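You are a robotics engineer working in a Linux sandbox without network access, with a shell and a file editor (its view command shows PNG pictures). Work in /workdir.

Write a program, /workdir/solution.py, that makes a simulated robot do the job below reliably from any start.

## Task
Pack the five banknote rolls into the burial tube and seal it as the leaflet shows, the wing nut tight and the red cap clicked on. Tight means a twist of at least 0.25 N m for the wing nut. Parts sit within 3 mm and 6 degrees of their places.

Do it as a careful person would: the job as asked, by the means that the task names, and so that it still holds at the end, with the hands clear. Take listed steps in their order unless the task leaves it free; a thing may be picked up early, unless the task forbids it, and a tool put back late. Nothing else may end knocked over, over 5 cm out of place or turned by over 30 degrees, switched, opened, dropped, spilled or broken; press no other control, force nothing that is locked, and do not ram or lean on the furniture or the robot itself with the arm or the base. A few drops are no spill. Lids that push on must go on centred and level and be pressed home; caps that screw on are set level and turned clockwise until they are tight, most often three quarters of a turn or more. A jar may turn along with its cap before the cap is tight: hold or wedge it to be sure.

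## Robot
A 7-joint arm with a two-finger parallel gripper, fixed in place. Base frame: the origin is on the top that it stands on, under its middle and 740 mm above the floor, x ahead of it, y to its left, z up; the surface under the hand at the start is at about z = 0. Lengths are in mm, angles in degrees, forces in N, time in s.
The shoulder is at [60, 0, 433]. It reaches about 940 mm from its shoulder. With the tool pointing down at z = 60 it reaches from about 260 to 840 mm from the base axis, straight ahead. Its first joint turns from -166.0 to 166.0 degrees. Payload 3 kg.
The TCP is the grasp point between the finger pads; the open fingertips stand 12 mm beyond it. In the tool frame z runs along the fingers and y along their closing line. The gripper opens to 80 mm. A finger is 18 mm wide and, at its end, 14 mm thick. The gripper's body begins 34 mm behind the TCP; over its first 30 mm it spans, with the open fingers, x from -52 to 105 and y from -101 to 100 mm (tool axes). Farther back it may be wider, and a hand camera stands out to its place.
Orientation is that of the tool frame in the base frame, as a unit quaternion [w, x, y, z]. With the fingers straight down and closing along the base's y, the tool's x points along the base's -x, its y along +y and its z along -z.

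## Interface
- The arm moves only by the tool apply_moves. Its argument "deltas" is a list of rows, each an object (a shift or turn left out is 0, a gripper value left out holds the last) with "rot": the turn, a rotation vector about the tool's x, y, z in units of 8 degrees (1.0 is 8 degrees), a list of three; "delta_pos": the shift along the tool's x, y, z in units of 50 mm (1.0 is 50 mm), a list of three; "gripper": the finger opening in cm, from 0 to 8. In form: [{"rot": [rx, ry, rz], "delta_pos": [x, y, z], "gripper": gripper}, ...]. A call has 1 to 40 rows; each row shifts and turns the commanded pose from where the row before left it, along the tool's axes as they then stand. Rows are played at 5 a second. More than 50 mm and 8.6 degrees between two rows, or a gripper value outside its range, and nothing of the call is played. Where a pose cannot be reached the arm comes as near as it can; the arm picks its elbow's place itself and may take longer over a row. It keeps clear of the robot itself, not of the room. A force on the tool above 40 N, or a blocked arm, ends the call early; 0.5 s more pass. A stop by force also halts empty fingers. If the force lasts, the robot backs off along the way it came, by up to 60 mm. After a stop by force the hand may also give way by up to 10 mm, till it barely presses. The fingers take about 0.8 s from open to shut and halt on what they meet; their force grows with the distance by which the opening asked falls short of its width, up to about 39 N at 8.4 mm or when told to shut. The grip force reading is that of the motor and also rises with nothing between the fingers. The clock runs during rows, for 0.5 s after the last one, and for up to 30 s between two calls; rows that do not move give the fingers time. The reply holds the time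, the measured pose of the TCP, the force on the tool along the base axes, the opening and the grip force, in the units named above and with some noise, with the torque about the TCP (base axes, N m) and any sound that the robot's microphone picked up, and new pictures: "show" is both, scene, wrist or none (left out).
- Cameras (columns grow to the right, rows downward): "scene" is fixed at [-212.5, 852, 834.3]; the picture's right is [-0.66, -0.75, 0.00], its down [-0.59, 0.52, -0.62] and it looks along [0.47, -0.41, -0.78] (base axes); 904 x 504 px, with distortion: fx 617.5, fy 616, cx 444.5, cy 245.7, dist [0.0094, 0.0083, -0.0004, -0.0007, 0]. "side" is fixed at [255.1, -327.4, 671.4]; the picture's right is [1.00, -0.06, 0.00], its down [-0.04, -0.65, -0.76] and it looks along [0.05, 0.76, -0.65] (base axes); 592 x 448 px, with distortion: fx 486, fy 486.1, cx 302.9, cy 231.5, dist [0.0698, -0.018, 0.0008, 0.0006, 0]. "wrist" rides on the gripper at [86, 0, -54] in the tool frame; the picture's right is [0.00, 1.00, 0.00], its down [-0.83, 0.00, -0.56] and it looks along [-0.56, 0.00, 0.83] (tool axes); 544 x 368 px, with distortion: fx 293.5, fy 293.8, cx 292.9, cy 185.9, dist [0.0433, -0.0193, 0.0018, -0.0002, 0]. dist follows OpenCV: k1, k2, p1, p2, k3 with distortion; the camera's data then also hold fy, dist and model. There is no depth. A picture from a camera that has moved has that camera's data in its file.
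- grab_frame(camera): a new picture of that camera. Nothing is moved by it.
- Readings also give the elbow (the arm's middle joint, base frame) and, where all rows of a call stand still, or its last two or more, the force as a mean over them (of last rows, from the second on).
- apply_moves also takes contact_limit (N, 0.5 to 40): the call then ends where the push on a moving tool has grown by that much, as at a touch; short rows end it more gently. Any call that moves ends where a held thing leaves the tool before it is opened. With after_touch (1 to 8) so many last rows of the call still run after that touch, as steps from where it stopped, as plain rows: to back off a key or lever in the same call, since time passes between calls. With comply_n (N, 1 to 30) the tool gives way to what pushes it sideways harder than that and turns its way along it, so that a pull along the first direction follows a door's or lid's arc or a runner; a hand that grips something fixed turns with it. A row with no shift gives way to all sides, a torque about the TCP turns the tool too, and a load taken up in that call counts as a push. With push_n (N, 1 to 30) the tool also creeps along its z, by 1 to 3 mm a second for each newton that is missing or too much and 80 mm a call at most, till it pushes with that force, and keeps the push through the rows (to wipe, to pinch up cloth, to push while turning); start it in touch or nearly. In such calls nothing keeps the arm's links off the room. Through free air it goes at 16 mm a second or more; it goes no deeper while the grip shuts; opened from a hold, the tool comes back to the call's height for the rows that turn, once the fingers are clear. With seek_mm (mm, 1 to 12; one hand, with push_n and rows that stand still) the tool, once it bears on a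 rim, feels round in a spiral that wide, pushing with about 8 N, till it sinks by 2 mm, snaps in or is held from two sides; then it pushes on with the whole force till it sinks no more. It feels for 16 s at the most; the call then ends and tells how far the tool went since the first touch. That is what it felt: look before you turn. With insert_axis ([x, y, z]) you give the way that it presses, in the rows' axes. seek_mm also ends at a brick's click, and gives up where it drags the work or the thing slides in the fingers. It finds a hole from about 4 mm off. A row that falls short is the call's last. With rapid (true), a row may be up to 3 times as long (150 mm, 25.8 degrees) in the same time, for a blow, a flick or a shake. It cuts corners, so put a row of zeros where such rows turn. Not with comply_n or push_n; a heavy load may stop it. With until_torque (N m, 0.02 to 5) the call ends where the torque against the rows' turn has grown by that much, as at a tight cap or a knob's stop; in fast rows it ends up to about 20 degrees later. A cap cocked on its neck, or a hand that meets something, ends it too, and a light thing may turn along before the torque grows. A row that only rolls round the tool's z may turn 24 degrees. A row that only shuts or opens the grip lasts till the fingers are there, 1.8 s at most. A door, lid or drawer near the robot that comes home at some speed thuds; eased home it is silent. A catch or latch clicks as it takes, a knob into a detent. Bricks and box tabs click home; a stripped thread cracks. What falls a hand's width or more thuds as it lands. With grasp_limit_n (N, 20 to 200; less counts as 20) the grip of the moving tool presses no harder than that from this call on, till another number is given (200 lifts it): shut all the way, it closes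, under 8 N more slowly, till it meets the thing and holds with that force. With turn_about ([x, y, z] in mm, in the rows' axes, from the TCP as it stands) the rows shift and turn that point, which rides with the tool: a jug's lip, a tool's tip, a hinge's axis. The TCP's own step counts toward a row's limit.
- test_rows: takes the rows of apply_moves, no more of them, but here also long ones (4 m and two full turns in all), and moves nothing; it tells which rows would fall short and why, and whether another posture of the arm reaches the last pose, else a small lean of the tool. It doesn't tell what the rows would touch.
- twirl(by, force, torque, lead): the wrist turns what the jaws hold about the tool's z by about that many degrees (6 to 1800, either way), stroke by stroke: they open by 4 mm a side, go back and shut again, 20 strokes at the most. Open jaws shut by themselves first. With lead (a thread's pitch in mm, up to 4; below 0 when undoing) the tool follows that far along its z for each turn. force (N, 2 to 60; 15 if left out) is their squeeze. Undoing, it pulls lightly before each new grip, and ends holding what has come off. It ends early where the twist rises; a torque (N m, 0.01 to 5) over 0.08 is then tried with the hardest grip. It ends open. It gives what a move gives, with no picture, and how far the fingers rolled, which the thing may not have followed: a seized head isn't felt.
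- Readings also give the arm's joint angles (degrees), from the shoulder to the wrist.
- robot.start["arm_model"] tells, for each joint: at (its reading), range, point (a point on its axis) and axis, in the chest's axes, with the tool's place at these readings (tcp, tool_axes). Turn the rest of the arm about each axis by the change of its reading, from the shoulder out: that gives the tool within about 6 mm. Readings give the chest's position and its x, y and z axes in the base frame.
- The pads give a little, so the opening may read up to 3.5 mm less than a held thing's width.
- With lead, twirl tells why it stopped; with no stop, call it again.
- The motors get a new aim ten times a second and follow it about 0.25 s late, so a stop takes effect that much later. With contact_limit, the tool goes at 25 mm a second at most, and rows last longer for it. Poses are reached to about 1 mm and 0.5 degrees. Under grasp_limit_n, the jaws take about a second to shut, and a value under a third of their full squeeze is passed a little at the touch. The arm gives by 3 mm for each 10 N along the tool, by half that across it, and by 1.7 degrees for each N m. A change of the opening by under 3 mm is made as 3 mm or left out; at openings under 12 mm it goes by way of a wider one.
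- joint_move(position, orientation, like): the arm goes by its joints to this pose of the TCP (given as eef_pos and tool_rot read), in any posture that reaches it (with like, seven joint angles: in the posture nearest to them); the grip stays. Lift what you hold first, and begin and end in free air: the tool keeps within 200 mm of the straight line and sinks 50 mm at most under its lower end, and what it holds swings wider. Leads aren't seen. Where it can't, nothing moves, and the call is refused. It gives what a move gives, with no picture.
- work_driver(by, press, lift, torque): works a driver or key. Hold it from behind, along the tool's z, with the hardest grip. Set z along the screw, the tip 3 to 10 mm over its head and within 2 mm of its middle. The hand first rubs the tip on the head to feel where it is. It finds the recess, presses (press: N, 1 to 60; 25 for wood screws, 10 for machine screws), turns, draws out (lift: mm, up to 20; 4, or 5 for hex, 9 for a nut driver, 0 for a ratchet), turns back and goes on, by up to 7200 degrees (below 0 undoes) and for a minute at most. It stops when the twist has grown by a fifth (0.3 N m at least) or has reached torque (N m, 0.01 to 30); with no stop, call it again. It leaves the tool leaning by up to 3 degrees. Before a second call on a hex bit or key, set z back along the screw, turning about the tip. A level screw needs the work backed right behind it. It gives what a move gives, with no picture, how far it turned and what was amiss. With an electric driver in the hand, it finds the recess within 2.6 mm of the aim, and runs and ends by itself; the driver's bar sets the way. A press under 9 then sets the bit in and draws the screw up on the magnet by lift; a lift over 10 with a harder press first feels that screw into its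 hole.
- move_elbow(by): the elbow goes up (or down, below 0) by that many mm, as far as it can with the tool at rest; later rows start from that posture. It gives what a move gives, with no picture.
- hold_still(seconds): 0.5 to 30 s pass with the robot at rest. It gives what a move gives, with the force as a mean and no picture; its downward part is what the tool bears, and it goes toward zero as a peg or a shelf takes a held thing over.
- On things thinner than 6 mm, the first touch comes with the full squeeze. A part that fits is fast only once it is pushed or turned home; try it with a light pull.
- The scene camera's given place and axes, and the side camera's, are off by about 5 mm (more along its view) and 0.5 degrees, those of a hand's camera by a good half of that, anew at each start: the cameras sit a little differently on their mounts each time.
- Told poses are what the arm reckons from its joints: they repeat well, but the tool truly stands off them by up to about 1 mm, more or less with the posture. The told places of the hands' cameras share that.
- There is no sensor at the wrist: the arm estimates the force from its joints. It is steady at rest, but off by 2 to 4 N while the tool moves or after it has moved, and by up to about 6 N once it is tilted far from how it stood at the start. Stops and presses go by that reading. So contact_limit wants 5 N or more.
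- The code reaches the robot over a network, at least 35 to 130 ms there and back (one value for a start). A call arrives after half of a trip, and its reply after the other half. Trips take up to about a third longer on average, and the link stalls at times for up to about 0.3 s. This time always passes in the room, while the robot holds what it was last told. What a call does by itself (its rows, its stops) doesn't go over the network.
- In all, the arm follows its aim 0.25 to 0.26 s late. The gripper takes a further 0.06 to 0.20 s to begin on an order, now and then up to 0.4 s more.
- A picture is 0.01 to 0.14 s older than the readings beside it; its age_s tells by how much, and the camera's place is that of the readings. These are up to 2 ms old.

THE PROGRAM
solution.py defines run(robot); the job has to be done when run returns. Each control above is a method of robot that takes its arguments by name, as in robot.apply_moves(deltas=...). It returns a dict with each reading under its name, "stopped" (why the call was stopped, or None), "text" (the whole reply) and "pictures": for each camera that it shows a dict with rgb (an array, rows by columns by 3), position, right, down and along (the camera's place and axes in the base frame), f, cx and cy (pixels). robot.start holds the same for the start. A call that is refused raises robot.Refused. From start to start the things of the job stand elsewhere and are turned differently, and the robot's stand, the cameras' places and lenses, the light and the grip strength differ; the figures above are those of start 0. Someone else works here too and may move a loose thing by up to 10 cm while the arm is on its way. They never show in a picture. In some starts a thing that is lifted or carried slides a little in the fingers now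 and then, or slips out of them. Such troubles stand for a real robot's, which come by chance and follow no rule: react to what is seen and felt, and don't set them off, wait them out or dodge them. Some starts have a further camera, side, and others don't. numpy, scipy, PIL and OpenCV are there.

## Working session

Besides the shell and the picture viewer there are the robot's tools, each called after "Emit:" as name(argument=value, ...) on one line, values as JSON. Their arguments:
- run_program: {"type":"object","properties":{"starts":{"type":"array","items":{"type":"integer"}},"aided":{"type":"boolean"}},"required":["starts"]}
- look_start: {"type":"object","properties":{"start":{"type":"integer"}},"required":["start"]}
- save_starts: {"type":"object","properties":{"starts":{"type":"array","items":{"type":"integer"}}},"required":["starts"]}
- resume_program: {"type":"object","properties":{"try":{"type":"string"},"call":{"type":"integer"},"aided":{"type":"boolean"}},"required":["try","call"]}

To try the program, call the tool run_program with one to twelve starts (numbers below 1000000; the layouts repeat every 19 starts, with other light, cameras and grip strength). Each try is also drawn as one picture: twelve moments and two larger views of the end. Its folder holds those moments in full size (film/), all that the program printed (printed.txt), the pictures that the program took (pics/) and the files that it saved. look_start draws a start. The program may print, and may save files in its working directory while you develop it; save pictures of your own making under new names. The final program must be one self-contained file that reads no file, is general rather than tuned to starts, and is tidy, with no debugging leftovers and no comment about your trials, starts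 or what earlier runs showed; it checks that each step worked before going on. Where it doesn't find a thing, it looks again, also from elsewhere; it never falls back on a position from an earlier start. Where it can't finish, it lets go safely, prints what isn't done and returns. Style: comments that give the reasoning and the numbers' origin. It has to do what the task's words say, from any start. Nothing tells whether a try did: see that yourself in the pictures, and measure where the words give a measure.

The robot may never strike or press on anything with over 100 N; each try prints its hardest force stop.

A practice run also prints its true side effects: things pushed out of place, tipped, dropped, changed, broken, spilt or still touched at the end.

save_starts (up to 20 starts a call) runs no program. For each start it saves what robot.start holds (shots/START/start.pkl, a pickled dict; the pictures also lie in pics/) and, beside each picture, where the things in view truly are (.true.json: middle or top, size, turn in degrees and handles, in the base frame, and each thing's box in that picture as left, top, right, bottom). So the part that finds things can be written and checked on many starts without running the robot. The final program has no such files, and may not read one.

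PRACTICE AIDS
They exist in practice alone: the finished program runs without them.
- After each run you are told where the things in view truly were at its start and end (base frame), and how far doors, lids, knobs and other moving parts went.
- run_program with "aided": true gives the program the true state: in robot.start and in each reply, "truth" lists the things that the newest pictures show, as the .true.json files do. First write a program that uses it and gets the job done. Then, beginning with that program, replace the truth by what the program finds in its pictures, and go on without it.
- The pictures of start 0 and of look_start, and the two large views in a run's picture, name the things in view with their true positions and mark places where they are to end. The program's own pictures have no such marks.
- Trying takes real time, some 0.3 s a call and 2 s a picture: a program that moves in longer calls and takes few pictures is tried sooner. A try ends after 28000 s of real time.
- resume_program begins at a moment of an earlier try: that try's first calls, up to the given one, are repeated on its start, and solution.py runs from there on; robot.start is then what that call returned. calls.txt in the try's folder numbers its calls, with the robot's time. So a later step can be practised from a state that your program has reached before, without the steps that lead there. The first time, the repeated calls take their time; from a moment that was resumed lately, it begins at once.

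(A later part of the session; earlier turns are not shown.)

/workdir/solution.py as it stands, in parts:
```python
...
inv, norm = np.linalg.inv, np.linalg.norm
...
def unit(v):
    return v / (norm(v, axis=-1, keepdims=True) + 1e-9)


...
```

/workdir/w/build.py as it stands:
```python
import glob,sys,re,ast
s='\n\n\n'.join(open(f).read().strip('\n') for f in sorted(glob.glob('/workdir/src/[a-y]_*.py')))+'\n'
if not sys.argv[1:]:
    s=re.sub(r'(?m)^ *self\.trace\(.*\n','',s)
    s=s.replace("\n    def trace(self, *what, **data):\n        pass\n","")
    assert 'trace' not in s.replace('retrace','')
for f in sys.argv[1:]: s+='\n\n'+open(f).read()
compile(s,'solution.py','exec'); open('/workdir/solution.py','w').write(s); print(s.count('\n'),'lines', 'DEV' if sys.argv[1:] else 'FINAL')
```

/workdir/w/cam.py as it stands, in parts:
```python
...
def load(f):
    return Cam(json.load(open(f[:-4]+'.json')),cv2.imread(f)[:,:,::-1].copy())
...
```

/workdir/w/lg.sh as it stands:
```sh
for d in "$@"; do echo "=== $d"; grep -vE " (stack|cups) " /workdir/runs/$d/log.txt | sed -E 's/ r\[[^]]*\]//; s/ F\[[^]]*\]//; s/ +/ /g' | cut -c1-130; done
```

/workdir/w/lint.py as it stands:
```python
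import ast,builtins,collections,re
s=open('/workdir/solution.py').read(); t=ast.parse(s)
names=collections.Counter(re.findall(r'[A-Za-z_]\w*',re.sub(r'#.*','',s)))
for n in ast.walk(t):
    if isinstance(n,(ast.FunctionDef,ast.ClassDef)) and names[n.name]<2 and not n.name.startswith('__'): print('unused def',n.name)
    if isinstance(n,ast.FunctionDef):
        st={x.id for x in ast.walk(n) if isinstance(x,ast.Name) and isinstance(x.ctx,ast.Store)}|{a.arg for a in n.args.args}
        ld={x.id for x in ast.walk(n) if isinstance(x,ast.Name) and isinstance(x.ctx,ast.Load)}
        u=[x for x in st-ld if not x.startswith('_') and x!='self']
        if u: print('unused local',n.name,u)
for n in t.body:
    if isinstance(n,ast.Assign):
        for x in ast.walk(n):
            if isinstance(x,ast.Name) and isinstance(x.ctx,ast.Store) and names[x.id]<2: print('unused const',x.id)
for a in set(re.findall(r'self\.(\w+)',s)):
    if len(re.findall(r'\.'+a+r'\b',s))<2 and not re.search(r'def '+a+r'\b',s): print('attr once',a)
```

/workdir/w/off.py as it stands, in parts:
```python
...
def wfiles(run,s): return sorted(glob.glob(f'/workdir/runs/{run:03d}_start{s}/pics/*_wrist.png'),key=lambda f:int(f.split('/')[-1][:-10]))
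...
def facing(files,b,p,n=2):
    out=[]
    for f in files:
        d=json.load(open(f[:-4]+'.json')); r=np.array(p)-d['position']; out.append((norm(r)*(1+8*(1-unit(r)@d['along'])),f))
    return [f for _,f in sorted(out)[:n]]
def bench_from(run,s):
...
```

View /workdir/w/m2.png

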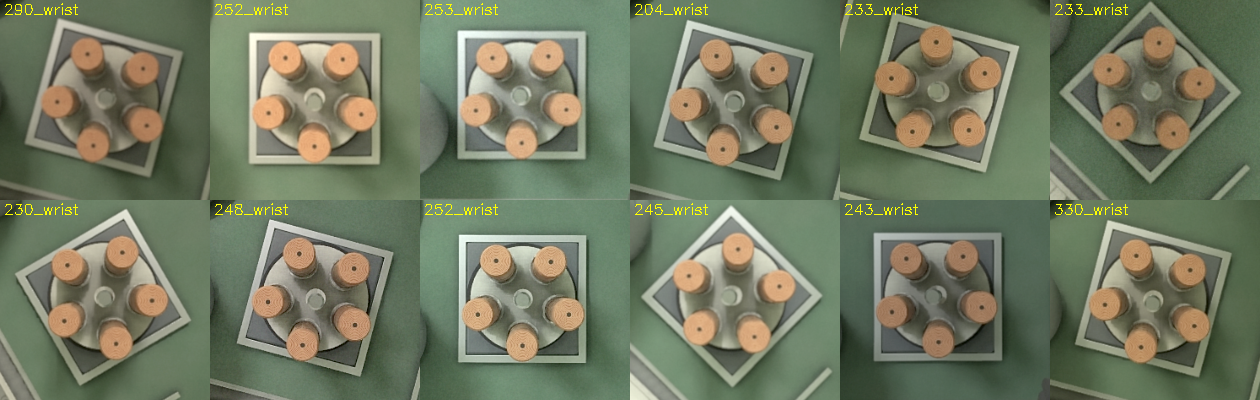

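```bash
cd /workdir/w; rm m2.png; cat > five.py <<'EOF'
# the last picture of the carrier check of each try: five.py RUN
from off import *
ims=[]
for d in sorted(sum((glob.glob(f'/workdir/runs/{int(r):03d}_start*') for r in sys.argv[1:]),[])):
    run,s=int(d.split('/')[-1][:3]),int(d.split('start')[-1]); b=bench_from(run,s); p=b.foot.T[:2,3]; best=None
    for f in wfiles(run,s):
        j=json.load(open(f[:-4]+'.json')); r=np.array([*p,70])-j['position']
        if abs(norm(r)-260)<3 and unit(r)@j['along']>.9999 and int(f.split('/')[-1][:3])>100: best=f
    im=cv2.imread(best)[90:290,190:400].copy() if best else np.zeros((200,210,3),np.uint8)
    cv2.putText(im,f'start {s}',(2,14),0,.5,(0,255,255),1); ims.append(im)
n=min(6,len(ims)); ims+=[ims[0]*0]*(-len(ims)%n)
cv2.imwrite('m2.png',np.vstack([np.hstack(ims[k:k+n]) for k in range(0,len(ims),n)]))
EOF
python3 five.py 60; tail -3 ../solution.py
```

```text
        _move(self,name,Choice(parts,self.things(),self.arm.q),self.rests(SHAPES[name],*parts))
    return _add(self,name,attempt)
Job.add=_a
```

View /workdir/w/m2.png

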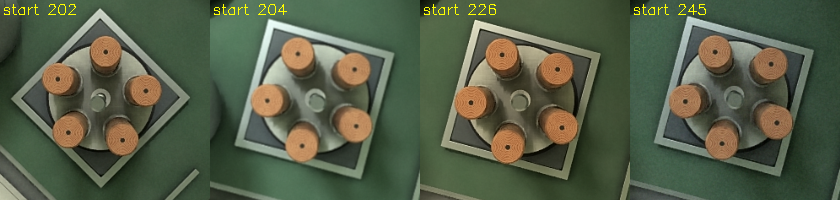

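Emit:
run_program(starts=[245,202], aided=true)

```text
start 245: the program ran to its end; ended at 1281 s after 574 calls; force stops 0; side effects: none; picture: runs/061_start245/film.png
truly, at the start (base frame, mm): seal ring middle [388.0, 210.0, 17.0], turned -90.0 degrees; drying puck middle [238.0, 55.0, 15.0], turned -80.0 degrees; roll carrier middle [240.0, 220.0, 32.0], turned -90.0 degrees; orange banknote roll middle [415.0, 458.0, 33.0], turned -127.0 degrees; orange banknote roll middle [512.0, 308.0, 12.0], turned -88.0 degrees; orange banknote roll middle [242.0, 387.0, 41.0], turned 23.0 degrees; orange banknote roll middle [263.0, 345.0, 41.0], turned -90.0 degrees; orange banknote roll middle [135.0, 436.0, 12.0], turned 43.0 degrees; drain pipe middle [394.0, -140.0, 63.0], turned -69.0 degrees; tube lid middle [240.0, -125.0, 24.0], turned -90.0 degrees; sealing washer middle [426.0, -304.0, 11.0], turned 13.0 degrees; wing nut middle [191.0, -290.0, 19.0], turned 140.0 degrees; rod cap middle [349.0, -289.0, 16.0], turned 123.0 degrees
truly, at the end (base frame, mm): seal ring middle [348.0, 50.0, 21.0], turned -163.0 degrees; drying puck middle [349.0, 50.0, 39.0], turned 119.0 degrees; roll carrier middle [348.0, 50.0, 70.0], turned -91.0 degrees; orange banknote roll middle [358.0, 16.0, 83.0], turned 152.0 degrees; orange banknote roll middle [382.0, 50.0, 83.0], turned 14.0 degrees; orange banknote roll middle [320.0, 30.0, 83.0], turned -98.0 degrees; orange banknote roll middle [320.0, 72.0, 83.0], turned -50.0 degrees; orange banknote roll middle [359.0, 84.0, 83.0], turned 63.0 degrees; drain pipe middle [348.0, 50.0, 79.0], turned -88.0 degrees; tube lid middle [348.0, 50.0, 140.0], turned -60.0 degrees; sealing washer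 middle [348.0, 50.0, 160.0], turned -23.0 degrees; wing nut middle [348.0, 50.0, 176.0], turned -154.0 degrees; rod cap middle [348.0, 50.0, 197.0], turned -2.0 degrees; tube foot middle [348.0, 50.0, 101.0], turned -91.0 degrees; green parts board middle [318.0, 50.0, 8.0], turned -90.0 degrees; burial tube leaflet middle [583.0, 50.0, 133.0], turned -90.0 degrees
Trouble with the puck: the hand did not arrive (stopped in row 7: the held thing left the tool; the commanded pose is now the measured one).
   #255 SOUND ['heard: thud']
Trouble with the roll: the arm was stopped on its way (the held thing left the tool; the commanded pose is now the measured one).
The nut resists with 0.93 N m.
   #569 SOUND ['heard: snap']
The cap has clicked.
The tube is packed and sealed.

start 202: the program ran to its end; ended at 1307 s after 567 calls; force stops 0; side effects: none; picture: runs/061_start202/film.png
truly, at the start (base frame, mm): seal ring middle [388.0, 160.0, 17.0], turned -90.0 degrees; drying puck middle [218.0, 70.0, 15.0], turned -90.0 degrees; roll carrier middle [240.0, 170.0, 32.0], turned -90.0 degrees; orange banknote roll middle [208.0, 296.0, 41.0], turned 88.0 degrees; orange banknote roll middle [286.0, 394.0, 12.0], turned 0.0 degrees; orange banknote roll middle [342.0, 318.0, 41.0], turned -40.0 degrees; orange banknote roll middle [196.0, 344.0, 41.0], turned 3.0 degrees; orange banknote roll middle [440.0, 342.0, 41.0], turned -27.0 degrees; drain pipe middle [388.0, -160.0, 63.0], turned -90.0 degrees; tube lid middle [240.0, -175.0, 24.0], turned -90.0 degrees; sealing washer middle [413.0, -295.0, 13.0], turned -90.0 degrees; wing nut middle [393.0, -349.0, 19.0], turned -113.0 degrees; rod cap middle [480.0, -265.0, 7.0], turned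 0.0 degrees; burial tube leaflet middle [582.0, 17.0, 133.0], turned -89.0 degrees; tube foot middle [348.0, 0.0, 101.0], turned -90.0 degrees; green parts board middle [318.0, 0.0, 8.0], turned -90.0 degrees
truly, at the end (base frame, mm): seal ring middle [349.0, 0.0, 21.0], turned -161.0 degrees; drying puck middle [348.0, 0.0, 39.0], turned -62.0 degrees; roll carrier middle [348.0, 0.0, 70.0], turned -91.0 degrees; orange banknote roll middle [319.0, -21.0, 83.0], turned -34.0 degrees; orange banknote roll middle [382.0, -1.0, 83.0], turned 123.0 degrees; orange banknote roll middle [358.0, -34.0, 83.0], turned -112.0 degrees; orange banknote roll middle [319.0, 20.0, 83.0], turned 31.0 degrees; orange banknote roll middle [359.0, 32.0, 83.0], turned -47.0 degrees; drain pipe middle [348.0, 0.0, 79.0], turned -89.0 degrees; tube lid middle [348.0, 0.0, 140.0], turned -44.0 degrees; sealing washer middle [348.0, 0.0, 160.0], turned -93.0 degrees; wing nut middle [348.0, 0.0, 176.0], turned -135.0 degrees; rod cap middle [348.0, 0.0, 197.0], turned -81.0 degrees; tube foot middle [348.0, 0.0, 101.0], turned -91.0 degrees; green parts board middle [318.0, 0.0, 8.0], turned -90.0 degrees; burial tube leaflet middle [582.0, 17.0, 133.0], turned -89.0 degrees
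Trouble with the lid: the lid is not between the fingers.
The nut resists with 0.54 N m.
   #564 SOUND ['heard: snap']
The cap has clicked.
The tube is packed and sealed.
```

```bash
cd /workdir; for s in 245 202; do bash w/lg.sh 061_start$s | grep -E "===|ends (washer|puck)|placed (washer|puck|cap)|pulled" | cut -c1-130; done; python3 w/build.py; python3 w/lint.py; awk 'length>120' solution.py; grep -nE "trace|truth|pickle|open\(" solution.py; cp solution.py w/final_062.py; cp -r src w/src_062; tail -14 solution.py; diff w/final_056.py solution.py | grep -c '^[<>]'
```

```text
=== 061_start245
#56 124s ends puck d[0. 0. 0.] E[-0.1 -3.2 -0.7] t82/90 clear=0.0
#58 128s ends puck d[0. 0. 0.] E[-0. 0.5 -0. ] t90/90 clear=0.4915355443954468
#60 137s ends puck d[0. 0. 0.] E[-0.1 0.5 -0. ] t90/90 clear=0.9732708930969238
#76 191s ends puck d[0. 0. 0.] E[-0. 0.1 -0. ] t90/90 clear=0.0
#78 200s ends puck d[0. 0. 0.] E[-0.9 0.6 -0. ] t90/90 clear=0.2913973927497864
#80 208s ends puck d[0. 0. 0.] E[ 0.1 0.4 -0. ] t90/90 clear=1.0364874601364136
#92 237s ends puck d[0. 0. 0.] E[-0.8 0.3 0. ] t180/180 clear=0.7101985216140747
#94 242s ends puck d[0. 0. 0.] E[-0.9 0.8 0. ] t180/180 clear=1.2845025062561035
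#111 280s ends puck d[0. 0. 0.] E[-0.7 -3.2 -0.1] t98/90 clear=0.0
#113 287s ends puck d[0. 0. 0.] E[-1.1 0.4 -0. ] t90/90 clear=0.11858835071325302
#115 295s ends puck d[0. 0. 0.] E[-0.6 0.4 -0. ] t90/90 clear=1.6393147706985474
#133 334s placed puck d[ 0.9 0.1 -0.1] E[ 0.2 0.8 -0.1] t0/0 merit=0.0 sights=0.0 free=0.0 dz=4.0 tilt=0.05
#136 341s placed puck d[-0.5 -0.5 -0.1] E[-1.3 0.1 -0. ] t0/0 merit=0.55 sights=0.79 free=0.54 dz=0.25 tilt=0.26
#351 768s ends washer d[0. 0. 0.] E[-1.4 -1.5 1.4] t79/90 clear=0.30652618408203125
#353 774s ends washer d[0. 0. 0.] E[-1.4 -0.5 -0. ] t90/90 clear=2.5358705520629883
#355 786s ends washer d[0. 0. 0.] E[-1.2 -0.5 -0. ] t90/90 clear=4.578356742858887
#371 840s ends washer d[0. 0. 0.] E[-0.2 -0.2 -0. ] t90/90 clear=1.7948212623596191
#373 848s ends washer d[0. 0. 0.] E[-1.1 -0.1 -0. ] t90/90 clear=3.4546542167663574
#375 859s ends washer d[0. 0. 0.] E[-0.1 -0.1 -0. ] t90/90 clear=5.016517162322998
#391 894s ends washer d[0. 0. 0.] E[-0.7 0. -0. ] t90/90 clear=2.0357227325439453
#394 902s ends washer d[0. 0. 0.] E[-1.3 0.5 -0. ] t90/90 clear=3.040999412536621
#396 912s ends washer d[0. 0. 0.] E[-0.9 -0. -0. ] t90/90 clear=5.05366849899292
#414 953s placed washer d[ 1.5 0.6 -0. ] E[ 0.8 0.2 -0.9] t1/0 merit=0.22 sights=0.65 free=0.31 dz=1.88 tilt=1.5
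#509 1167s pulled p[347.5 50. 179.4] w22.4 g9.3 twists=[0.04, -0.03, 0.29, 0.47]
#514 1174s pulled p[347.1 49.7 179.2] w24.5 g2.5 twists=[-0.08, 0.04, -0.02, 0.11]
#519 1180s pulled p[347.3 49.9 179.3] w21.3 g29.8 twists=[1.11, 0.93, 0.86, 0.81]
#563 1262s placed cap d[0.8 0.2 0.6] E[ 0. -0.1 -0.4] t0/0 merit=0.6 sights=1.0 free=0.6 dz=1.88 tilt=1.53
#571 1279s placed cap d[0. 0.4 0.1] E[-0.7 0.1 0.1] t0/0 merit=0.57 sights=1.0 free=0.57 dz=0.35 tilt=1.99
=== 061_start202
#53 120s ends puck d[0. 0. 0.] E[ 0.3 -0.2 -0. ] t90/90 clear=0.0
#55 126s ends puck d[0. 0. 0.] E[-0.1 0. -0. ] t90/90 clear=0.020043592900037766
#57 135s ends puck d[0. 0. 0.] E[ 0.1 0.1 -0. ] t90/90 clear=1.5444852113723755
#74 194s ends puck d[0. 0. 0.] E[-0.9 -3.5 -1.6] t83/90 clear=0.0
#76 198s ends puck d[0. 0. 0.] E[-0.5 -0.2 -0. ] t90/90 clear=1.48481285572052
#93 233s ends puck d[0. 0. 0.] E[-0.3 -4.8 -1.7] t100/90 clear=0.0
#95 240s ends puck d[0. 0. 0.] E[-0. -0. -0.] t90/90 clear=0.5006914138793945
#97 249s ends puck d[0. 0. 0.] E[ 0. -0.1 -0. ] t90/90 clear=2.027329683303833
#115 289s placed puck d[ 0. 0.2 -0.1] E[ 0.3 0.3 -0.2] t0/0 merit=0.0 sights=0.0 free=0.0 dz=4.0 tilt=0.02
#118 297s placed puck d[-1.9 0.4 0.5] E[-1.6 0.5 0.4] t0/0 merit=0.59 sights=0.89 free=0.59 dz=-0.04 tilt=0.45
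#336 737s ends washer d[0. 0. 0.] E[-0.1 -0.2 -0. ] t90/90 clear=1.9228029251098633
#339 747s ends washer d[0. 0. 0.] E[-0.8 0.6 -0. ] t90/90 clear=3.6048598289489746
#341 758s ends washer d[0. 0. 0.] E[ 0. 0.3 -0. ] t90/90 clear=5.1641974449157715
#358 814s ends washer d[0. 0. 0.] E[-0.3 -0.1 -0. ] t90/90 clear=2.0222911834716797
#361 825s ends washer d[0. 0. 0.] E[-0.2 0.4 -0. ] t90/90 clear=3.6648378372192383
#364 837s ends washer d[0. 0. 0.] E[-0.2 0.4 -0. ] t90/90 clear=5.436040878295898
#380 877s ends washer d[0. 0. 0.] E[ 0. -0.2 -0. ] t90/90 clear=2.074869155883789
#383 886s ends washer d[0. 0. 0.] E[-0.4 -0. -0. ] t90/90 clear=3.06791353225708
#385 898s ends washer d[0. 0. 0.] E[-0.5 -0.2 -0. ] t90/90 clear=5.109559535980225
#404 942s placed washer d[ 0.2 -1.1 -0.1] E[ 0.6 -1.1 -1.2] t0/0 merit=0.34 sights=0.66 free=0.49 dz=2.28 tilt=3.04
#468 1105s pulled p[347.6 -0.9 183.1] w23.9 g0.1 twists=[0.14, 0.0, 0.07, 0.0]
#473 1112s pulled p[347.4 -0.9 182.9] w23.9 g0.4 twists=[0.24, 0.09, 0.06, 0.14]
#510 1194s pulled p[347.6 0.1 178.8] w22.2 g9.6 twists=[0.13, 0.14, 0.43, 0.49, 0.63, 0.61]
#557 1285s placed cap d[0.2 0.1 0.6] E[-0.4 0.1 -0.6] t0/0 merit=0.69 sights=0.65 free=0.63 dz=1.73 tilt=7.55
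#566 1304s placed cap d[-0.1 0.1 0.2] E[-0.7 0.1 -0.1] t1/0 merit=0.66 sights=1.0 free=0.67 dz=-0.02 tilt=2.21
2434 lines FINAL
unused local limbs ['pitch', 'eye']
526:    with spare degrees left to each joint. The path begins at its tightest pose; rows retrace it


def run(robot):
    job = Job(robot)
    steps = job.steps()
    try:
        job.survey()
        while steps:
            job.persist(*steps[0][1:])
            steps.pop(0)
        print("The tube is packed and sealed.")
    except job.mishaps as trouble:
        print(f"Stopped: {trouble}. Not done: {', '.join(step[0] for step in steps)}.")
    job.withdraw()
76
```

Emit:
run_program(starts=[260,261,262,263,264,265,266,267,268,269,270,271])

```text
start 260: the program ran to its end; ended at 845 s after 400 calls; force stops 0; side effects: none; picture: runs/062_start260/film.png
truly, at the start (base frame, mm): seal ring middle [388.0, -40.0, 17.0], turned -90.0 degrees; drying puck middle [218.0, -130.0, 15.0], turned -90.0 degrees; roll carrier middle [240.0, -30.0, 32.0], turned -90.0 degrees; orange banknote roll middle [428.0, 95.0, 41.0], turned -90.0 degrees; orange banknote roll middle [398.0, 139.0, 41.0], turned -93.0 degrees; orange banknote roll middle [356.0, 196.0, 12.0], turned 179.0 degrees; orange banknote roll middle [307.0, 130.0, 41.0], turned 85.0 degrees; orange banknote roll middle [525.0, 63.0, 12.0], turned -80.0 degrees; drain pipe middle [388.0, -360.0, 63.0], turned -90.0 degrees; tube lid middle [240.0, -375.0, 24.0], turned -90.0 degrees; sealing washer middle [375.0, -539.0, 13.0], turned -90.0 degrees; wing nut middle [294.0, -528.0, 19.0], turned 148.0 degrees; rod cap middle [265.0, -595.0, 8.0], turned -52.0 degrees; burial tube leaflet middle [583.0, -200.0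, 133.0], turned -90.0 degrees; tube foot middle [348.0, -200.0, 101.0], turned -90.0 degrees; green parts board middle [318.0, -200.0, 8.0], turned -90.0 degrees
truly, at the end (base frame, mm): seal ring middle [348.0, -200.0, 21.0], turned 178.0 degrees; drying puck middle [348.0, -200.0, 39.0], turned -61.0 degrees; roll carrier middle [348.0, -199.0, 70.0], turned -90.0 degrees; orange banknote roll middle [319.0, -178.0, 83.0], turned -12.0 degrees; orange banknote roll middle [318.0, -220.0, 83.0], turned 154.0 degrees; orange banknote roll middle [359.0, -233.0, 83.0], turned -107.0 degrees; orange banknote roll middle [359.0, -166.0, 83.0], turned 82.0 degrees; orange banknote roll middle [382.0, -200.0, 83.0], turned 135.0 degrees; drain pipe middle [348.0, -200.0, 79.0], turned -139.0 degrees; tube lid middle [348.0, -200.0, 140.0], turned -40.0 degrees; sealing washer middle [348.0, -199.0, 160.0], turned 34.0 degrees; wing nut middle [348.0, -200.0, 176.0], turned 134.0 degrees; rod cap middle [348.0, -200.0, 197.0], turned -53.0 degrees; tube foot middle [348.0, -200.0, 101.0], turned -91.0 degrees; green parts board middle [318.0, -200.0, 8.0], turned -90.0 degrees; burial tube leaflet middle [583.0, -200.0, 133.0], turned -90.0 degrees
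The nut resists with 0.59 N m.
The cap has clicked.
The tube is packed and sealed.

start 261: the program ran to its end; ended at 984 s after 450 calls; force stops 0; side effects: none; picture: runs/062_start261/film.png
truly, at the start (base frame, mm): seal ring middle [388.0, 210.0, 17.0], turned -90.0 degrees; drying puck middle [218.0, 120.0, 15.0], turned -90.0 degrees; roll carrier middle [240.0, 220.0, 32.0], turned -90.0 degrees; orange banknote roll middle [115.0, 348.0, 12.0], turned 90.0 degrees; orange banknote roll middle [467.0, 295.0, 41.0], turned 12.0 degrees; orange banknote roll middle [346.0, 351.0, 41.0], turned 34.0 degrees; orange banknote roll middle [399.0, 382.0, 41.0], turned 80.0 degrees; orange banknote roll middle [285.0, 434.0, 12.0], turned -7.0 degrees; drain pipe middle [397.0, -97.0, 63.0], turned -17.0 degrees; tube lid middle [240.0, -125.0, 24.0], turned -90.0 degrees; sealing washer middle [267.0, -299.0, 13.0], turned -157.0 degrees; wing nut middle [402.0, -248.0, 19.0], turned 84.0 degrees; rod cap middle [454.0, -268.0, 15.0], turned -97.0 degrees; burial tube leaflet middle [583.0, 50.0, 133.0], turned -90.0 degrees; tube foot middle [348.0, 50.0, 101.0], turned -90.0 degrees; green parts board middle [318.0, 50.0, 8.0], turned -90.0 degrees
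truly, at the end (base frame, mm): seal ring middle [348.0, 50.0, 21.0], turned -131.0 degrees; drying puck middle [348.0, 51.0, 39.0], turned -85.0 degrees; roll carrier middle [347.0, 50.0, 70.0], turned -90.0 degrees; orange banknote roll middle [359.0, 83.0, 83.0], turned 105.0 degrees; orange banknote roll middle [358.0, 17.0, 83.0], turned -86.0 degrees; orange banknote roll middle [382.0, 50.0, 83.0], turned 91.0 degrees; orange banknote roll middle [319.0, 29.0, 83.0], turned 104.0 degrees; orange banknote roll middle [320.0, 70.0, 83.0], turned -170.0 degrees; drain pipe middle [348.0, 51.0, 79.0], turned 3.0 degrees; tube lid middle [348.0, 50.0, 140.0], turned -30.0 degrees; sealing washer middle [348.0, 50.0, 160.0], turned -105.0 degrees; wing nut middle [348.0, 50.0, 176.0], turned 74.0 degrees; rod cap middle [348.0, 50.0, 197.0], turned -79.0 degrees; tube foot middle [348.0, 50.0, 101.0], turned -91.0 degrees; green parts board middle [318.0, 50.0, 8.0], turned -90.0 degrees; burial tube leaflet middle [583.0, 50.0, 133.0], turned -90.0 degrees
Trouble with the roll: the hand did not arrive (stopped in row 7: the held thing left the tool; the commanded pose is now the measured one).
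Trouble with the lid: the lid is not between the fingers.
The nut resists with 0.56 N m.
The cap has clicked.
The tube is packed and sealed.

start 262: the program ran to its end; ended at 862 s after 418 calls; force stops 0; side effects: none; picture: runs/062_start262/film.png
truly, at the start (base frame, mm): seal ring middle [388.0, 460.0, 17.0], turned -90.0 degrees; drying puck middle [218.0, 370.0, 15.0], turned -90.0 degrees; roll carrier middle [240.0, 470.0, 32.0], turned -90.0 degrees; orange banknote roll middle [524.0, 559.0, 12.0], turned -85.0 degrees; orange banknote roll middle [339.0, 618.0, 41.0], turned 91.0 degrees; orange banknote roll middle [437.0, 640.0, 41.0], turned -133.0 degrees; orange banknote roll middle [209.0, 641.0, 41.0], turned -139.0 degrees; orange banknote roll middle [278.0, 644.0, 41.0], turned 106.0 degrees; drain pipe middle [395.0, 114.0, 63.0], turned 93.0 degrees; tube lid middle [240.0, 125.0, 24.0], turned -90.0 degrees; sealing washer middle [447.0, -2.0, 13.0], turned -109.0 degrees; wing nut middle [283.0, -26.0, 19.0], turned 21.0 degrees; rod cap middle [405.0, -34.0, 16.0], turned -50.0 degrees; tube foot middle [348.0, 300.0, 101.0], turned -90.0 degrees; green parts board middle [318.0, 300.0, 8.0], turned -90.0 degrees
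truly, at the end (base frame, mm): seal ring middle [348.0, 300.0, 21.0], turned -122.0 degrees; drying puck middle [348.0, 299.0, 39.0], turned -120.0 degrees; roll carrier middle [347.0, 300.0, 70.0], turned -92.0 degrees; orange banknote roll middle [359.0, 332.0, 83.0], turned -123.0 degrees; orange banknote roll middle [357.0, 267.0, 83.0], turned -179.0 degrees; orange banknote roll middle [318.0, 280.0, 83.0], turned 135.0 degrees; orange banknote roll middle [319.0, 321.0, 83.0], turned 59.0 degrees; orange banknote roll middle [382.0, 299.0, 83.0], turned 75.0 degrees; drain pipe middle [348.0, 300.0, 79.0], turned 99.0 degrees; tube lid middle [348.0, 300.0, 140.0], turned -81.0 degrees; sealing washer middle [348.0, 300.0, 160.0], turned -75.0 degrees; wing nut middle [348.0, 300.0, 176.0], turned 52.0 degrees; rod cap middle [348.0, 300.0, 197.0], turned 15.0 degrees; tube foot middle [348.0, 300.0, 101.0], turned -91.0 degrees; green parts board middle [318.0, 300.0, 8.0], turned -90.0 degrees; burial tube leaflet middle [582.0, 290.0, 133.0], turned -90.0 degrees
Trouble with the pipe: the hand did not arrive (stopped in row 6: the held thing left the tool; the commanded pose is now the measured one).
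The nut resists with 0.55 N m.
The cap has clicked.
The tube is packed and sealed.

start 263: the program ran to its end; ended at 871 s after 423 calls; force stops 0; side effects: none; picture: runs/062_start263/film.png
truly, at the start (base frame, mm): seal ring middle [388.0, 110.0, 17.0], turned -90.0 degrees; drying puck middle [218.0, 20.0, 15.0], turned -90.0 degrees; roll carrier middle [240.0, 120.0, 32.0], turned -90.0 degrees; orange banknote roll middle [461.0, 275.0, 41.0], turned 17.0 degrees; orange banknote roll middle [465.0, 229.0, 41.0], turned 133.0 degrees; orange banknote roll middle [331.0, 333.0, 12.0], turned 179.0 degrees; orange banknote roll middle [283.0, 338.0, 12.0], turned 178.0 degrees; orange banknote roll middle [206.0, 341.0, 12.0], turned 177.0 degrees; drain pipe middle [366.0, -183.0, 63.0], turned -90.0 degrees; tube lid middle [240.0, -225.0, 24.0], turned -90.0 degrees; sealing washer middle [197.0, -411.0, 9.0], turned 156.0 degrees; wing nut middle [223.0, -356.0, 19.0], turned 15.0 degrees; rod cap middle [435.0, -395.0, 16.0], turned 26.0 degrees; tube foot middle [348.0, -50.0, 101.0], turned -90.0 degrees; green parts board middle [318.0, -50.0, 8.0], turned -90.0 degrees
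truly, at the end (base frame, mm): seal ring middle [348.0, -49.0, 21.0], turned -166.0 degrees; drying puck middle [347.0, -50.0, 39.0], turned -65.0 degrees; roll carrier middle [348.0, -50.0, 70.0], turned -90.0 degrees; orange banknote roll middle [320.0, -70.0, 83.0], turned -100.0 degrees; orange banknote roll middle [358.0, -17.0, 83.0], turned 90.0 degrees; orange banknote roll middle [382.0, -50.0, 83.0], turned -170.0 degrees; drain pipe middle [348.0, -49.0, 79.0], turned -118.0 degrees; tube lid middle [348.0, -50.0, 140.0], turned -71.0 degrees; sealing washer middle [348.0, -49.0, 160.0], turned 45.0 degrees; wing nut middle [348.0, -50.0, 176.0], turned 28.0 degrees; rod cap middle [348.0, -50.0, 197.0], turned -58.0 degrees; tube foot middle [348.0, -50.0, 101.0], turned -91.0 degrees; green parts board middle [318.0, -50.0, 8.0], turned -90.0 degrees; burial tube leaflet middle [583.0, -50.0, 133.0], turned -90.0 degrees
Trouble with the nut: the nut is not where it was.
The nut resists with 0.73 N m.
The cap has clicked.
The tube is packed and sealed.

start 264: the program ran to its end; ended at 980 s after 477 calls; force stops 0; side effects: none; picture: runs/062_start264/film.png
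truly, at the start (base frame, mm): seal ring middle [388.0, 210.0, 17.0], turned -90.0 degrees; drying puck middle [238.0, 55.0, 15.0], turned -80.0 degrees; roll carrier middle [240.0, 220.0, 32.0], turned -90.0 degrees; orange banknote roll middle [414.0, 458.0, 33.0], turned -127.0 degrees; orange banknote roll middle [512.0, 308.0, 12.0], turned -88.0 degrees; orange banknote roll middle [242.0, 387.0, 41.0], turned 23.0 degrees; orange banknote roll middle [263.0, 345.0, 41.0], turned -90.0 degrees; orange banknote roll middle [135.0, 436.0, 12.0], turned 43.0 degrees; drain pipe middle [394.0, -140.0, 63.0], turned -69.0 degrees; tube lid middle [240.0, -125.0, 24.0], turned -90.0 degrees; sealing washer middle [426.0, -304.0, 11.0], turned 13.0 degrees; wing nut middle [191.0, -290.0, 19.0], turned 140.0 degrees; rod cap middle [349.0, -289.0, 16.0], turned 123.0 degrees; burial tube leaflet middle [583.0, 50.0, 133.0], turned -90.0 degrees; tube foot middle [348.0, 50.0, 101.0], turned -90.0 degrees; green parts board middle [318.0, 50.0, 8.0], turned -90.0 degrees
truly, at the end (base frame, mm): seal ring middle [348.0, 50.0, 21.0], turned -131.0 degrees; drying puck middle [347.0, 50.0, 39.0], turned -38.0 degrees; roll carrier middle [347.0, 50.0, 70.0], turned -89.0 degrees; orange banknote roll middle [358.0, 17.0, 83.0], turned 153.0 degrees; orange banknote roll middle [382.0, 50.0, 83.0], turned 62.0 degrees; orange banknote roll middle [357.0, 84.0, 83.0], turned 63.0 degrees; drain pipe middle [348.0, 50.0, 79.0], turned -68.0 degrees; tube lid middle [347.0, 51.0, 140.0], turned -70.0 degrees; sealing washer middle [347.0, 50.0, 160.0], turned -54.0 degrees; wing nut middle [348.0, 50.0, 176.0], turned -118.0 degrees; rod cap middle [348.0, 50.0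, 197.0], turned -49.0 degrees; tube foot middle [348.0, 50.0, 101.0], turned -90.0 degrees; green parts board middle [318.0, 50.0, 8.0], turned -90.0 degrees; burial tube leaflet middle [583.0, 50.0, 133.0], turned -90.0 degrees
Trouble with the roll: the roll does not go down to its place.
The nut resists with 0.50 N m.
The cap has clicked.
The tube is packed and sealed.

start 265: the program ran to its end; ended at 787 s after 384 calls; force stops 1, the hardest at 40 N; side effects: none; picture: runs/062_start265/film.png
truly, at the start (base frame, mm): seal ring middle [388.0, 160.0, 17.0], turned -90.0 degrees; drying puck middle [234.0, -36.0, 15.0], turned 87.0 degrees; roll carrier middle [240.0, 170.0, 32.0], turned -90.0 degrees; orange banknote roll middle [341.0, 314.0, 41.0], turned 0.0 degrees; orange banknote roll middle [215.0, 402.0, 12.0], turned -167.0 degrees; orange banknote roll middle [397.0, 340.0, 41.0], turned 169.0 degrees; orange banknote roll middle [263.0, 295.0, 41.0], turned -90.0 degrees; orange banknote roll middle [308.0, 397.0, 12.0], turned -176.0 degrees; drain pipe middle [388.0, -160.0, 63.0], turned -90.0 degrees; tube lid middle [240.0, -175.0, 24.0], turned -90.0 degrees; sealing washer middle [420.0, -338.0, 13.0], turned -51.0 degrees; wing nut middle [362.0, -331.0, 19.0], turned 76.0 degrees; rod cap middle [198.0, -334.0, 15.0], turned 66.0 degrees; burial tube leaflet middle [580.0, -46.0, 133.0], turned -90.0 degrees; tube foot middle [348.0, 0.0, 101.0], turned -90.0 degrees; green parts board middle [318.0, 0.0, 8.0], turned -90.0 degrees
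truly, at the end (base frame, mm): seal ring middle [348.0, 0.0, 21.0], turned -109.0 degrees; drying puck middle [348.0, 0.0, 39.0], turned 114.0 degrees; roll carrier middle [348.0, 0.0, 70.0], turned -93.0 degrees; orange banknote roll middle [320.0, -19.0, 83.0], turned 161.0 degrees; orange banknote roll middle [361.0, 32.0, 83.0], turned 146.0 degrees; orange banknote roll middle [321.0, 21.0, 83.0], turned -93.0 degrees; orange banknote roll middle [357.0, -34.0, 83.0], turned -84.0 degrees; drain pipe middle [349.0, 0.0, 79.0], turned -81.0 degrees; tube lid middle [349.0, -1.0, 140.0], turned -42.0 degrees; sealing washer middle [348.0, 0.0, 160.0], turned 33.0 degrees; wing nut middle [348.0, 0.0, 176.0], turned 30.0 degrees; rod cap middle [348.0, 0.0, 197.0], turned -25.0 degrees; tube foot middle [348.0, 0.0, 101.0], turned -91.0 degrees; green parts board middle [318.0, 0.0, 8.0], turned -90.0 degrees; burial tube leaflet middle [580.0, -46.0, 133.0], turned -90.0 degrees
The nut resists with 0.53 N m.
The cap has clicked.
The tube is packed and sealed.

start 266: the program ran to its end; ended at 834 s after 406 calls; force stops 0; side effects: none; picture: runs/062_start266/film.png
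truly, at the start (base frame, mm): seal ring middle [388.0, 560.0, 17.0], turned -90.0 degrees; drying puck middle [218.0, 470.0, 15.0], turned -90.0 degrees; roll carrier middle [240.0, 570.0, 32.0], turned -90.0 degrees; orange banknote roll middle [397.0, 734.0, 41.0], turned 163.0 degrees; orange banknote roll middle [265.0, 740.0, 41.0], turned 0.0 degrees; orange banknote roll middle [318.0, 695.0, 41.0], turned -90.0 degrees; orange banknote roll middle [293.0, 787.0, 12.0], turned -174.0 degrees; orange banknote roll middle [123.0, 728.0, 12.0], turned -90.0 degrees; drain pipe middle [388.0, 240.0, 63.0], turned -90.0 degrees; tube lid middle [240.0, 225.0, 24.0], turned -90.0 degrees; sealing washer middle [393.0, 69.0, 13.0], turned -176.0 degrees; wing nut middle [322.0, 56.0, 19.0], turned -107.0 degrees; rod cap middle [450.0, 111.0, 16.0], turned -165.0 degrees; burial tube leaflet middle [583.0, 400.0, 133.0], turned -90.0 degrees; tube foot middle [348.0, 400.0, 101.0], turned -90.0 degrees; green parts board middle [318.0, 400.0, 8.0], turned -90.0 degrees
truly, at the end (base frame, mm): seal ring middle [348.0, 400.0, 21.0], turned -110.0 degrees; drying puck middle [348.0, 399.0, 39.0], turned -93.0 degrees; roll carrier middle [348.0, 400.0, 70.0], turned -91.0 degrees; orange banknote roll middle [320.0, 422.0, 83.0], turned -48.0 degrees; orange banknote roll middle [359.0, 367.0, 83.0], turned 89.0 degrees; orange banknote roll middle [319.0, 380.0, 83.0], turned 49.0 degrees; orange banknote roll middle [359.0, 433.0, 83.0], turned 57.0 degrees; orange banknote roll middle [382.0, 400.0, 83.0], turned 38.0 degrees; drain pipe middle [348.0, 400.0, 79.0], turned -72.0 degrees; tube lid middle [348.0, 400.0, 140.0], turned -71.0 degrees; sealing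 washer middle [348.0, 400.0, 160.0], turned -139.0 degrees; wing nut middle [348.0, 400.0, 176.0], turned -89.0 degrees; rod cap middle [348.0, 400.0, 197.0], turned 110.0 degrees; tube foot middle [348.0, 400.0, 101.0], turned -91.0 degrees; green parts board middle [318.0, 400.0, 8.0], turned -90.0 degrees; burial tube leaflet middle [583.0, 400.0, 133.0], turned -90.0 degrees
The nut resists with 0.70 N m.
The cap has clicked.
The tube is packed and sealed.

start 267: the program ran to its end; ended at 968 s after 444 calls; force stops 1, the hardest at 40 N; side effects: none; picture: runs/062_start267/film.png
truly, at the start (base frame, mm): seal ring middle [352.0, -197.0, 17.0], turned -135.0 degrees; drying puck middle [168.0, -153.0, 15.0], turned 51.0 degrees; roll carrier middle [255.0, -85.0, 32.0], turned -135.0 degrees; orange banknote roll middle [493.0, -231.0, 12.0], turned -140.0 degrees; orange banknote roll middle [437.0, -91.0, 41.0], turned -135.0 degrees; orange banknote roll middle [568.0, -177.0, 12.0], turned -133.0 degrees; orange banknote roll middle [255.0, 81.0, 12.0], turned -131.0 degrees; orange banknote roll middle [420.0, -16.0, 41.0], turned 52.0 degrees; drain pipe middle [96.0, -444.0, 63.0], turned -43.0 degrees; tube lid middle [11.0, -329.0, 24.0], turned -135.0 degrees; sealing washer middle [69.0, -563.0, 13.0], turned 126.0 degrees; wing nut middle [-23.0, -498.0, 19.0], turned 91.0 degrees; rod cap middle [-58.0, -566.0, 8.0], turned 1.0 degrees; burial tube leaflet middle [377.0, -447.0, 133.0], turned -135.0 degrees; tube foot middle [211.0, -281.0, 101.0], turned -135.0 degrees; green parts board middle [189.0, -260.0, 8.0], turned -135.0 degrees
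truly, at the end (base frame, mm): seal ring middle [210.0, -282.0, 21.0], turned 141.0 degrees; drying puck middle [211.0, -281.0, 39.0], turned -12.0 degrees; roll carrier middle [211.0, -281.0, 70.0], turned -133.0 degrees; orange banknote roll middle [195.0, -312.0, 83.0], turned 53.0 degrees; orange banknote roll middle [176.0, -277.0, 83.0], turned 103.0 degrees; orange banknote roll middle [241.0, -264.0, 83.0], turned 140.0 degrees; orange banknote roll middle [237.0, -305.0, 83.0], turned 123.0 degrees; orange banknote roll middle [204.0, -246.0, 83.0], turned 97.0 degrees; drain pipe middle [210.0, -281.0, 79.0], turned -21.0 degrees; tube lid middle [211.0, -281.0, 140.0], turned -121.0 degrees; sealing washer middle [211.0, -281.0, 160.0], turned 146.0 degrees; wing nut middle [211.0, -281.0, 176.0], turned 148.0 degrees; rod cap middle [211.0, -281.0, 197.0], turned -88.0 degrees; tube foot middle [211.0, -281.0, 101.0], turned -136.0 degrees; green parts board middle [189.0, -260.0, 8.0], turned -135.0 degrees; burial tube leaflet middle [377.0, -447.0, 133.0], turned -135.0 degrees
Trouble with the roll: the roll is not where it was.
The nut resists with 0.68 N m.
The cap has clicked.
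The tube is packed and sealed.

start 268: the program ran to its end; ended at 922 s after 435 calls; force stops 0; side effects: none; picture: runs/062_start268/film.png
truly, at the start (base frame, mm): seal ring middle [388.0, 110.0, 17.0], turned -90.0 degrees; drying puck middle [241.0, -5.0, 15.0], turned -16.0 degrees; roll carrier middle [240.0, 120.0, 32.0], turned -90.0 degrees; orange banknote roll middle [270.0, 298.0, 41.0], turned 28.0 degrees; orange banknote roll middle [480.0, 310.0, 33.0], turned 94.0 degrees; orange banknote roll middle [501.0, 216.0, 12.0], turned 90.0 degrees; orange banknote roll middle [402.0, 288.0, 41.0], turned 91.0 degrees; orange banknote roll middle [184.0, 289.0, 41.0], turned 159.0 degrees; drain pipe middle [388.0, -210.0, 63.0], turned -90.0 degrees; tube lid middle [240.0, -225.0, 24.0], turned -90.0 degrees; sealing washer middle [443.0, -315.0, 13.0], turned 73.0 degrees; wing nut middle [204.0, -411.0, 11.0], turned 14.0 degrees; rod cap middle [464.0, -373.0, 16.0], turned -102.0 degrees; burial tube leaflet middle [583.0, -50.0, 133.0], turned -90.0 degrees; tube foot middle [348.0, -50.0, 101.0], turned -90.0 degrees; green parts board middle [318.0, -50.0, 8.0], turned -90.0 degrees
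truly, at the end (base frame, mm): seal ring middle [349.0, -50.0, 21.0], turned -161.0 degrees; drying puck middle [348.0, -50.0, 39.0], turned 112.0 degrees; roll carrier middle [347.0, -50.0, 70.0], turned -90.0 degrees; orange banknote roll middle [358.0, -84.0, 83.0], turned 33.0 degrees; orange banknote roll middle [382.0, -50.0, 83.0], turned -100.0 degrees; orange banknote roll middle [359.0, -17.0, 83.0], turned 80.0 degrees; drain pipe middle [348.0, -50.0, 79.0], turned -71.0 degrees; tube lid middle [348.0, -50.0, 140.0], turned -51.0 degrees; sealing washer middle [347.0, -50.0, 160.0], turned 118.0 degrees; wing nut middle [348.0, -50.0, 176.0], turned 36.0 degrees; rod cap middle [348.0, -50.0, 197.0], turned -55.0 degrees; tube foot middle [348.0, -50.0, 101.0], turned -91.0 degrees; green parts board middle [318.0, -50.0, 8.0], turned -90.0 degrees; burial tube leaflet middle [583.0, -50.0, 133.0], turned -90.0 degrees
Trouble with the roll: the roll is not where it was.
Trouble with the pipe: the pipe is not where it was.
The nut resists with 0.62 N m.
The cap has clicked.
The tube is packed and sealed.

start 269: the program ran to its end; ended at 915 s after 448 calls; force stops 0; side effects: none; picture: runs/062_start269/film.png
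truly, at the start (base frame, mm): seal ring middle [388.0, 210.0, 17.0], turned -90.0 degrees; drying puck middle [236.0, 10.0, 15.0], turned -41.0 degrees; roll carrier middle [240.0, 220.0, 32.0], turned -90.0 degrees; orange banknote roll middle [509.0, 302.0, 12.0], turned 90.0 degrees; orange banknote roll middle [357.0, 386.0, 41.0], turned -147.0 degrees; orange banknote roll middle [294.0, 370.0, 41.0], turned -90.0 degrees; orange banknote roll middle [180.0, 371.0, 41.0], turned 57.0 degrees; orange banknote roll middle [240.0, 393.0, 41.0], turned 44.0 degrees; drain pipe middle [388.0, -110.0, 63.0], turned -90.0 degrees; tube lid middle [240.0, -125.0, 24.0], turned -90.0 degrees; sealing washer middle [290.0, -297.0, 13.0], turned -118.0 degrees; wing nut middle [197.0, -329.0, 8.0], turned 13.0 degrees; rod cap middle [434.0, -292.0, 16.0], turned 170.0 degrees; burial tube leaflet middle [583.0, 50.0, 133.0], turned -90.0 degrees; tube foot middle [348.0, 50.0, 101.0], turned -90.0 degrees; green parts board middle [318.0, 50.0, 8.0], turned -90.0 degrees
truly, at the end (base frame, mm): seal ring middle [348.0, 51.0, 21.0], turned -131.0 degrees; drying puck middle [347.0, 50.0, 39.0], turned 149.0 degrees; roll carrier middle [347.0, 50.0, 70.0], turned -92.0 degrees; orange banknote roll middle [382.0, 50.0, 83.0], turned -48.0 degrees; orange banknote roll middle [319.0, 30.0, 83.0], turned 76.0 degrees; orange banknote roll middle [320.0, 72.0, 83.0], turned -40.0 degrees; orange banknote roll middle [358.0, 17.0, 83.0], turned -36.0 degrees; orange banknote roll middle [359.0, 84.0, 83.0], turned 2.0 degrees; drain pipe middle [348.0, 51.0, 79.0], turned -80.0 degrees; tube lid middle [348.0, 51.0, 140.0], turned -43.0 degrees; sealing washer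 middle [347.0, 50.0, 160.0], turned -66.0 degrees; wing nut middle [348.0, 50.0, 176.0], turned 147.0 degrees; rod cap middle [348.0, 50.0, 197.0], turned -63.0 degrees; tube foot middle [348.0, 50.0, 101.0], turned -91.0 degrees; green parts board middle [318.0, 50.0, 8.0], turned -90.0 degrees; burial tube leaflet middle [583.0, 50.0, 133.0], turned -90.0 degrees
Trouble with the lid: the lid is not between the fingers.
The nut resists with 0.78 N m.
The cap has clicked.
The tube is packed and sealed.

start 270: the program ran to its end; ended at 932 s after 439 calls; force stops 0; side effects: none; picture: runs/062_start270/film.png
truly, at the start (base frame, mm): seal ring middle [388.0, 160.0, 17.0], turned -90.0 degrees; drying puck middle [226.0, -51.0, 15.0], turned 175.0 degrees; roll carrier middle [240.0, 170.0, 32.0], turned -90.0 degrees; orange banknote roll middle [286.0, 392.0, 12.0], turned -8.0 degrees; orange banknote roll middle [373.0, 295.0, 41.0], turned -90.0 degrees; orange banknote roll middle [318.0, 295.0, 41.0], turned -90.0 degrees; orange banknote roll middle [361.0, 349.0, 41.0], turned -147.0 degrees; orange banknote roll middle [377.0, 398.0, 12.0], turned 2.0 degrees; drain pipe middle [375.0, -185.0, 63.0], turned 9.0 degrees; tube lid middle [240.0, -175.0, 24.0], turned -90.0 degrees; sealing washer middle [387.0, -295.0, 13.0], turned -113.0 degrees; wing nut middle [495.0, -330.0, 9.0], turned 85.0 degrees; rod cap middle [209.0, -385.0, 7.0], turned -1.0 degrees; tube foot middle [348.0, 0.0, 101.0], turned -90.0 degrees; green parts board middle [318.0, 0.0, 8.0], turned -90.0 degrees
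truly, at the end (base frame, mm): seal ring middle [349.0, 0.0, 21.0], turned -140.0 degrees; drying puck middle [348.0, 0.0, 39.0], turned -156.0 degrees; roll carrier middle [347.0, 0.0, 70.0], turned -91.0 degrees; orange banknote roll middle [358.0, 33.0, 83.0], turned 176.0 degrees; orange banknote roll middle [358.0, -33.0, 83.0], turned -151.0 degrees; orange banknote roll middle [319.0, -20.0, 83.0], turned 95.0 degrees; orange banknote roll middle [319.0, 21.0, 83.0], turned -107.0 degrees; orange banknote roll middle [382.0, 0.0, 83.0], turned 56.0 degrees; drain pipe middle [347.0, 0.0, 79.0], turned 19.0 degrees; tube lid middle [348.0, -1.0, 140.0], turned -48.0 degrees; sealing washer middle [348.0, 0.0, 160.0], turned -79.0 degrees; wing nut middle [348.0, 0.0, 176.0], turned 49.0 degrees; rod cap middle [348.0, 0.0, 197.0], turned 108.0 degrees; tube foot middle [348.0, 0.0, 101.0], turned -91.0 degrees; green parts board middle [318.0, 0.0, 8.0], turned -90.0 degrees; burial tube leaflet middle [583.0, 0.0, 133.0], turned -90.0 degrees
Trouble with the nut: the hand did not arrive (stopped in row 3: the held thing left the tool; the commanded pose is now the measured one).
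The nut resists with 0.52 N m.
The cap has clicked.
The tube is packed and sealed.

start 271: the program ran to its end; ended at 902 s after 435 calls; force stops 0; side effects: none; picture: runs/062_start271/film.png
truly, at the start (base frame, mm): seal ring middle [387.0, -161.0, 17.0], turned -135.0 degrees; drying puck middle [221.0, -122.0, 15.0], turned -139.0 degrees; roll carrier middle [290.0, -50.0, 32.0], turned -135.0 degrees; orange banknote roll middle [503.0, -141.0, 41.0], turned 40.0 degrees; orange banknote roll middle [520.0, 45.0, 12.0], turned 136.0 degrees; orange banknote roll middle [602.0, -133.0, 12.0], turned -131.0 degrees; orange banknote roll middle [393.0, 90.0, 41.0], turned -39.0 degrees; orange banknote roll middle [516.0, -41.0, 41.0], turned -118.0 degrees; drain pipe middle [175.0, -368.0, 63.0], turned 38.0 degrees; tube lid middle [46.0, -293.0, 24.0], turned -135.0 degrees; sealing washer middle [-116.0, -397.0, 9.0], turned 60.0 degrees; wing nut middle [98.0, -551.0, 19.0], turned 125.0 degrees; rod cap middle [13.0, -504.0, 16.0], turned -154.0 degrees; burial tube leaflet middle [412.0, -412.0, 133.0], turned -135.0 degrees; tube foot middle [246.0, -246.0, 101.0], turned -135.0 degrees; green parts board middle [225.0, -225.0, 8.0], turned -135.0 degrees
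truly, at the end (base frame, mm): seal ring middle [246.0, -246.0, 21.0], turned 151.0 degrees; drying puck middle [247.0, -246.0, 39.0], turned -6.0 degrees; roll carrier middle [246.0, -246.0, 70.0], turned -136.0 degrees; orange banknote roll middle [278.0, -231.0, 83.0], turned 84.0 degrees; orange banknote roll middle [230.0, -276.0, 83.0], turned 98.0 degrees; orange banknote roll middle [271.0, -271.0, 83.0], turned 118.0 degrees; orange banknote roll middle [212.0, -240.0, 83.0], turned 106.0 degrees; drain pipe middle [246.0, -246.0, 79.0], turned 62.0 degrees; tube lid middle [246.0, -246.0, 140.0], turned -101.0 degrees; sealing washer middle [246.0, -246.0, 160.0], turned -41.0 degrees; wing nut middle [246.0, -246.0, 176.0], turned 178.0 degrees; rod cap middle [246.0, -246.0, 197.0], turned -38.0 degrees; tube foot middle [246.0, -246.0, 101.0], turned -136.0 degrees; green parts board middle [225.0, -225.0, 8.0], turned -135.0 degrees; burial tube leaflet middle [412.0, -412.0, 133.0], turned -135.0 degrees
Trouble with the pipe: the pipe is not between the fingers.
The nut resists with 0.60 N m.
The cap has clicked.
The tube is packed and sealed.
```

```bash
cd /workdir; cmp solution.py w/final_062.py && echo same; cd w; python3 five.py 62; cat meas.py; for s in 265 267; do echo == $s; ls ../runs/062_start$s; grep -niE "stop|force" ../runs/062_start$s/calls.txt | cut -c1-200 | head; head -3 ../runs/062_start$s/calls.txt | cut -c1-200; done
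```

```text
same
import numpy as np
def meas(D):
    for s,(foot,fy,by,cy,rolls) in D.items():
        out=[]
        for ref in (fy,by):
            a=np.radians(ref+90+72*np.arange(5)); cups=np.array(foot)+35.1*np.c_[np.cos(a),np.sin(a)]
            out.append(max(np.linalg.norm(cups-r,axis=1).min() for r in np.array(rolls)))
        print(s,'carrier vs foot %+d, vs board %+d; worst roll vs foot %.1f, vs board %.1f'%((cy-fy+36)%72-36,(cy-by+36)%72-36,*out))
== 265
calls.txt
film
film.png
pics
printed.txt
solution.py
1 2.5 s joint_move
2 3.3 s apply_moves
3 5.5 s joint_move
== 267
calls.txt
film
film.png
pics
printed.txt
solution.py
1 2.1 s joint_move
2 3.0 s apply_moves
3 4.4 s joint_move
```

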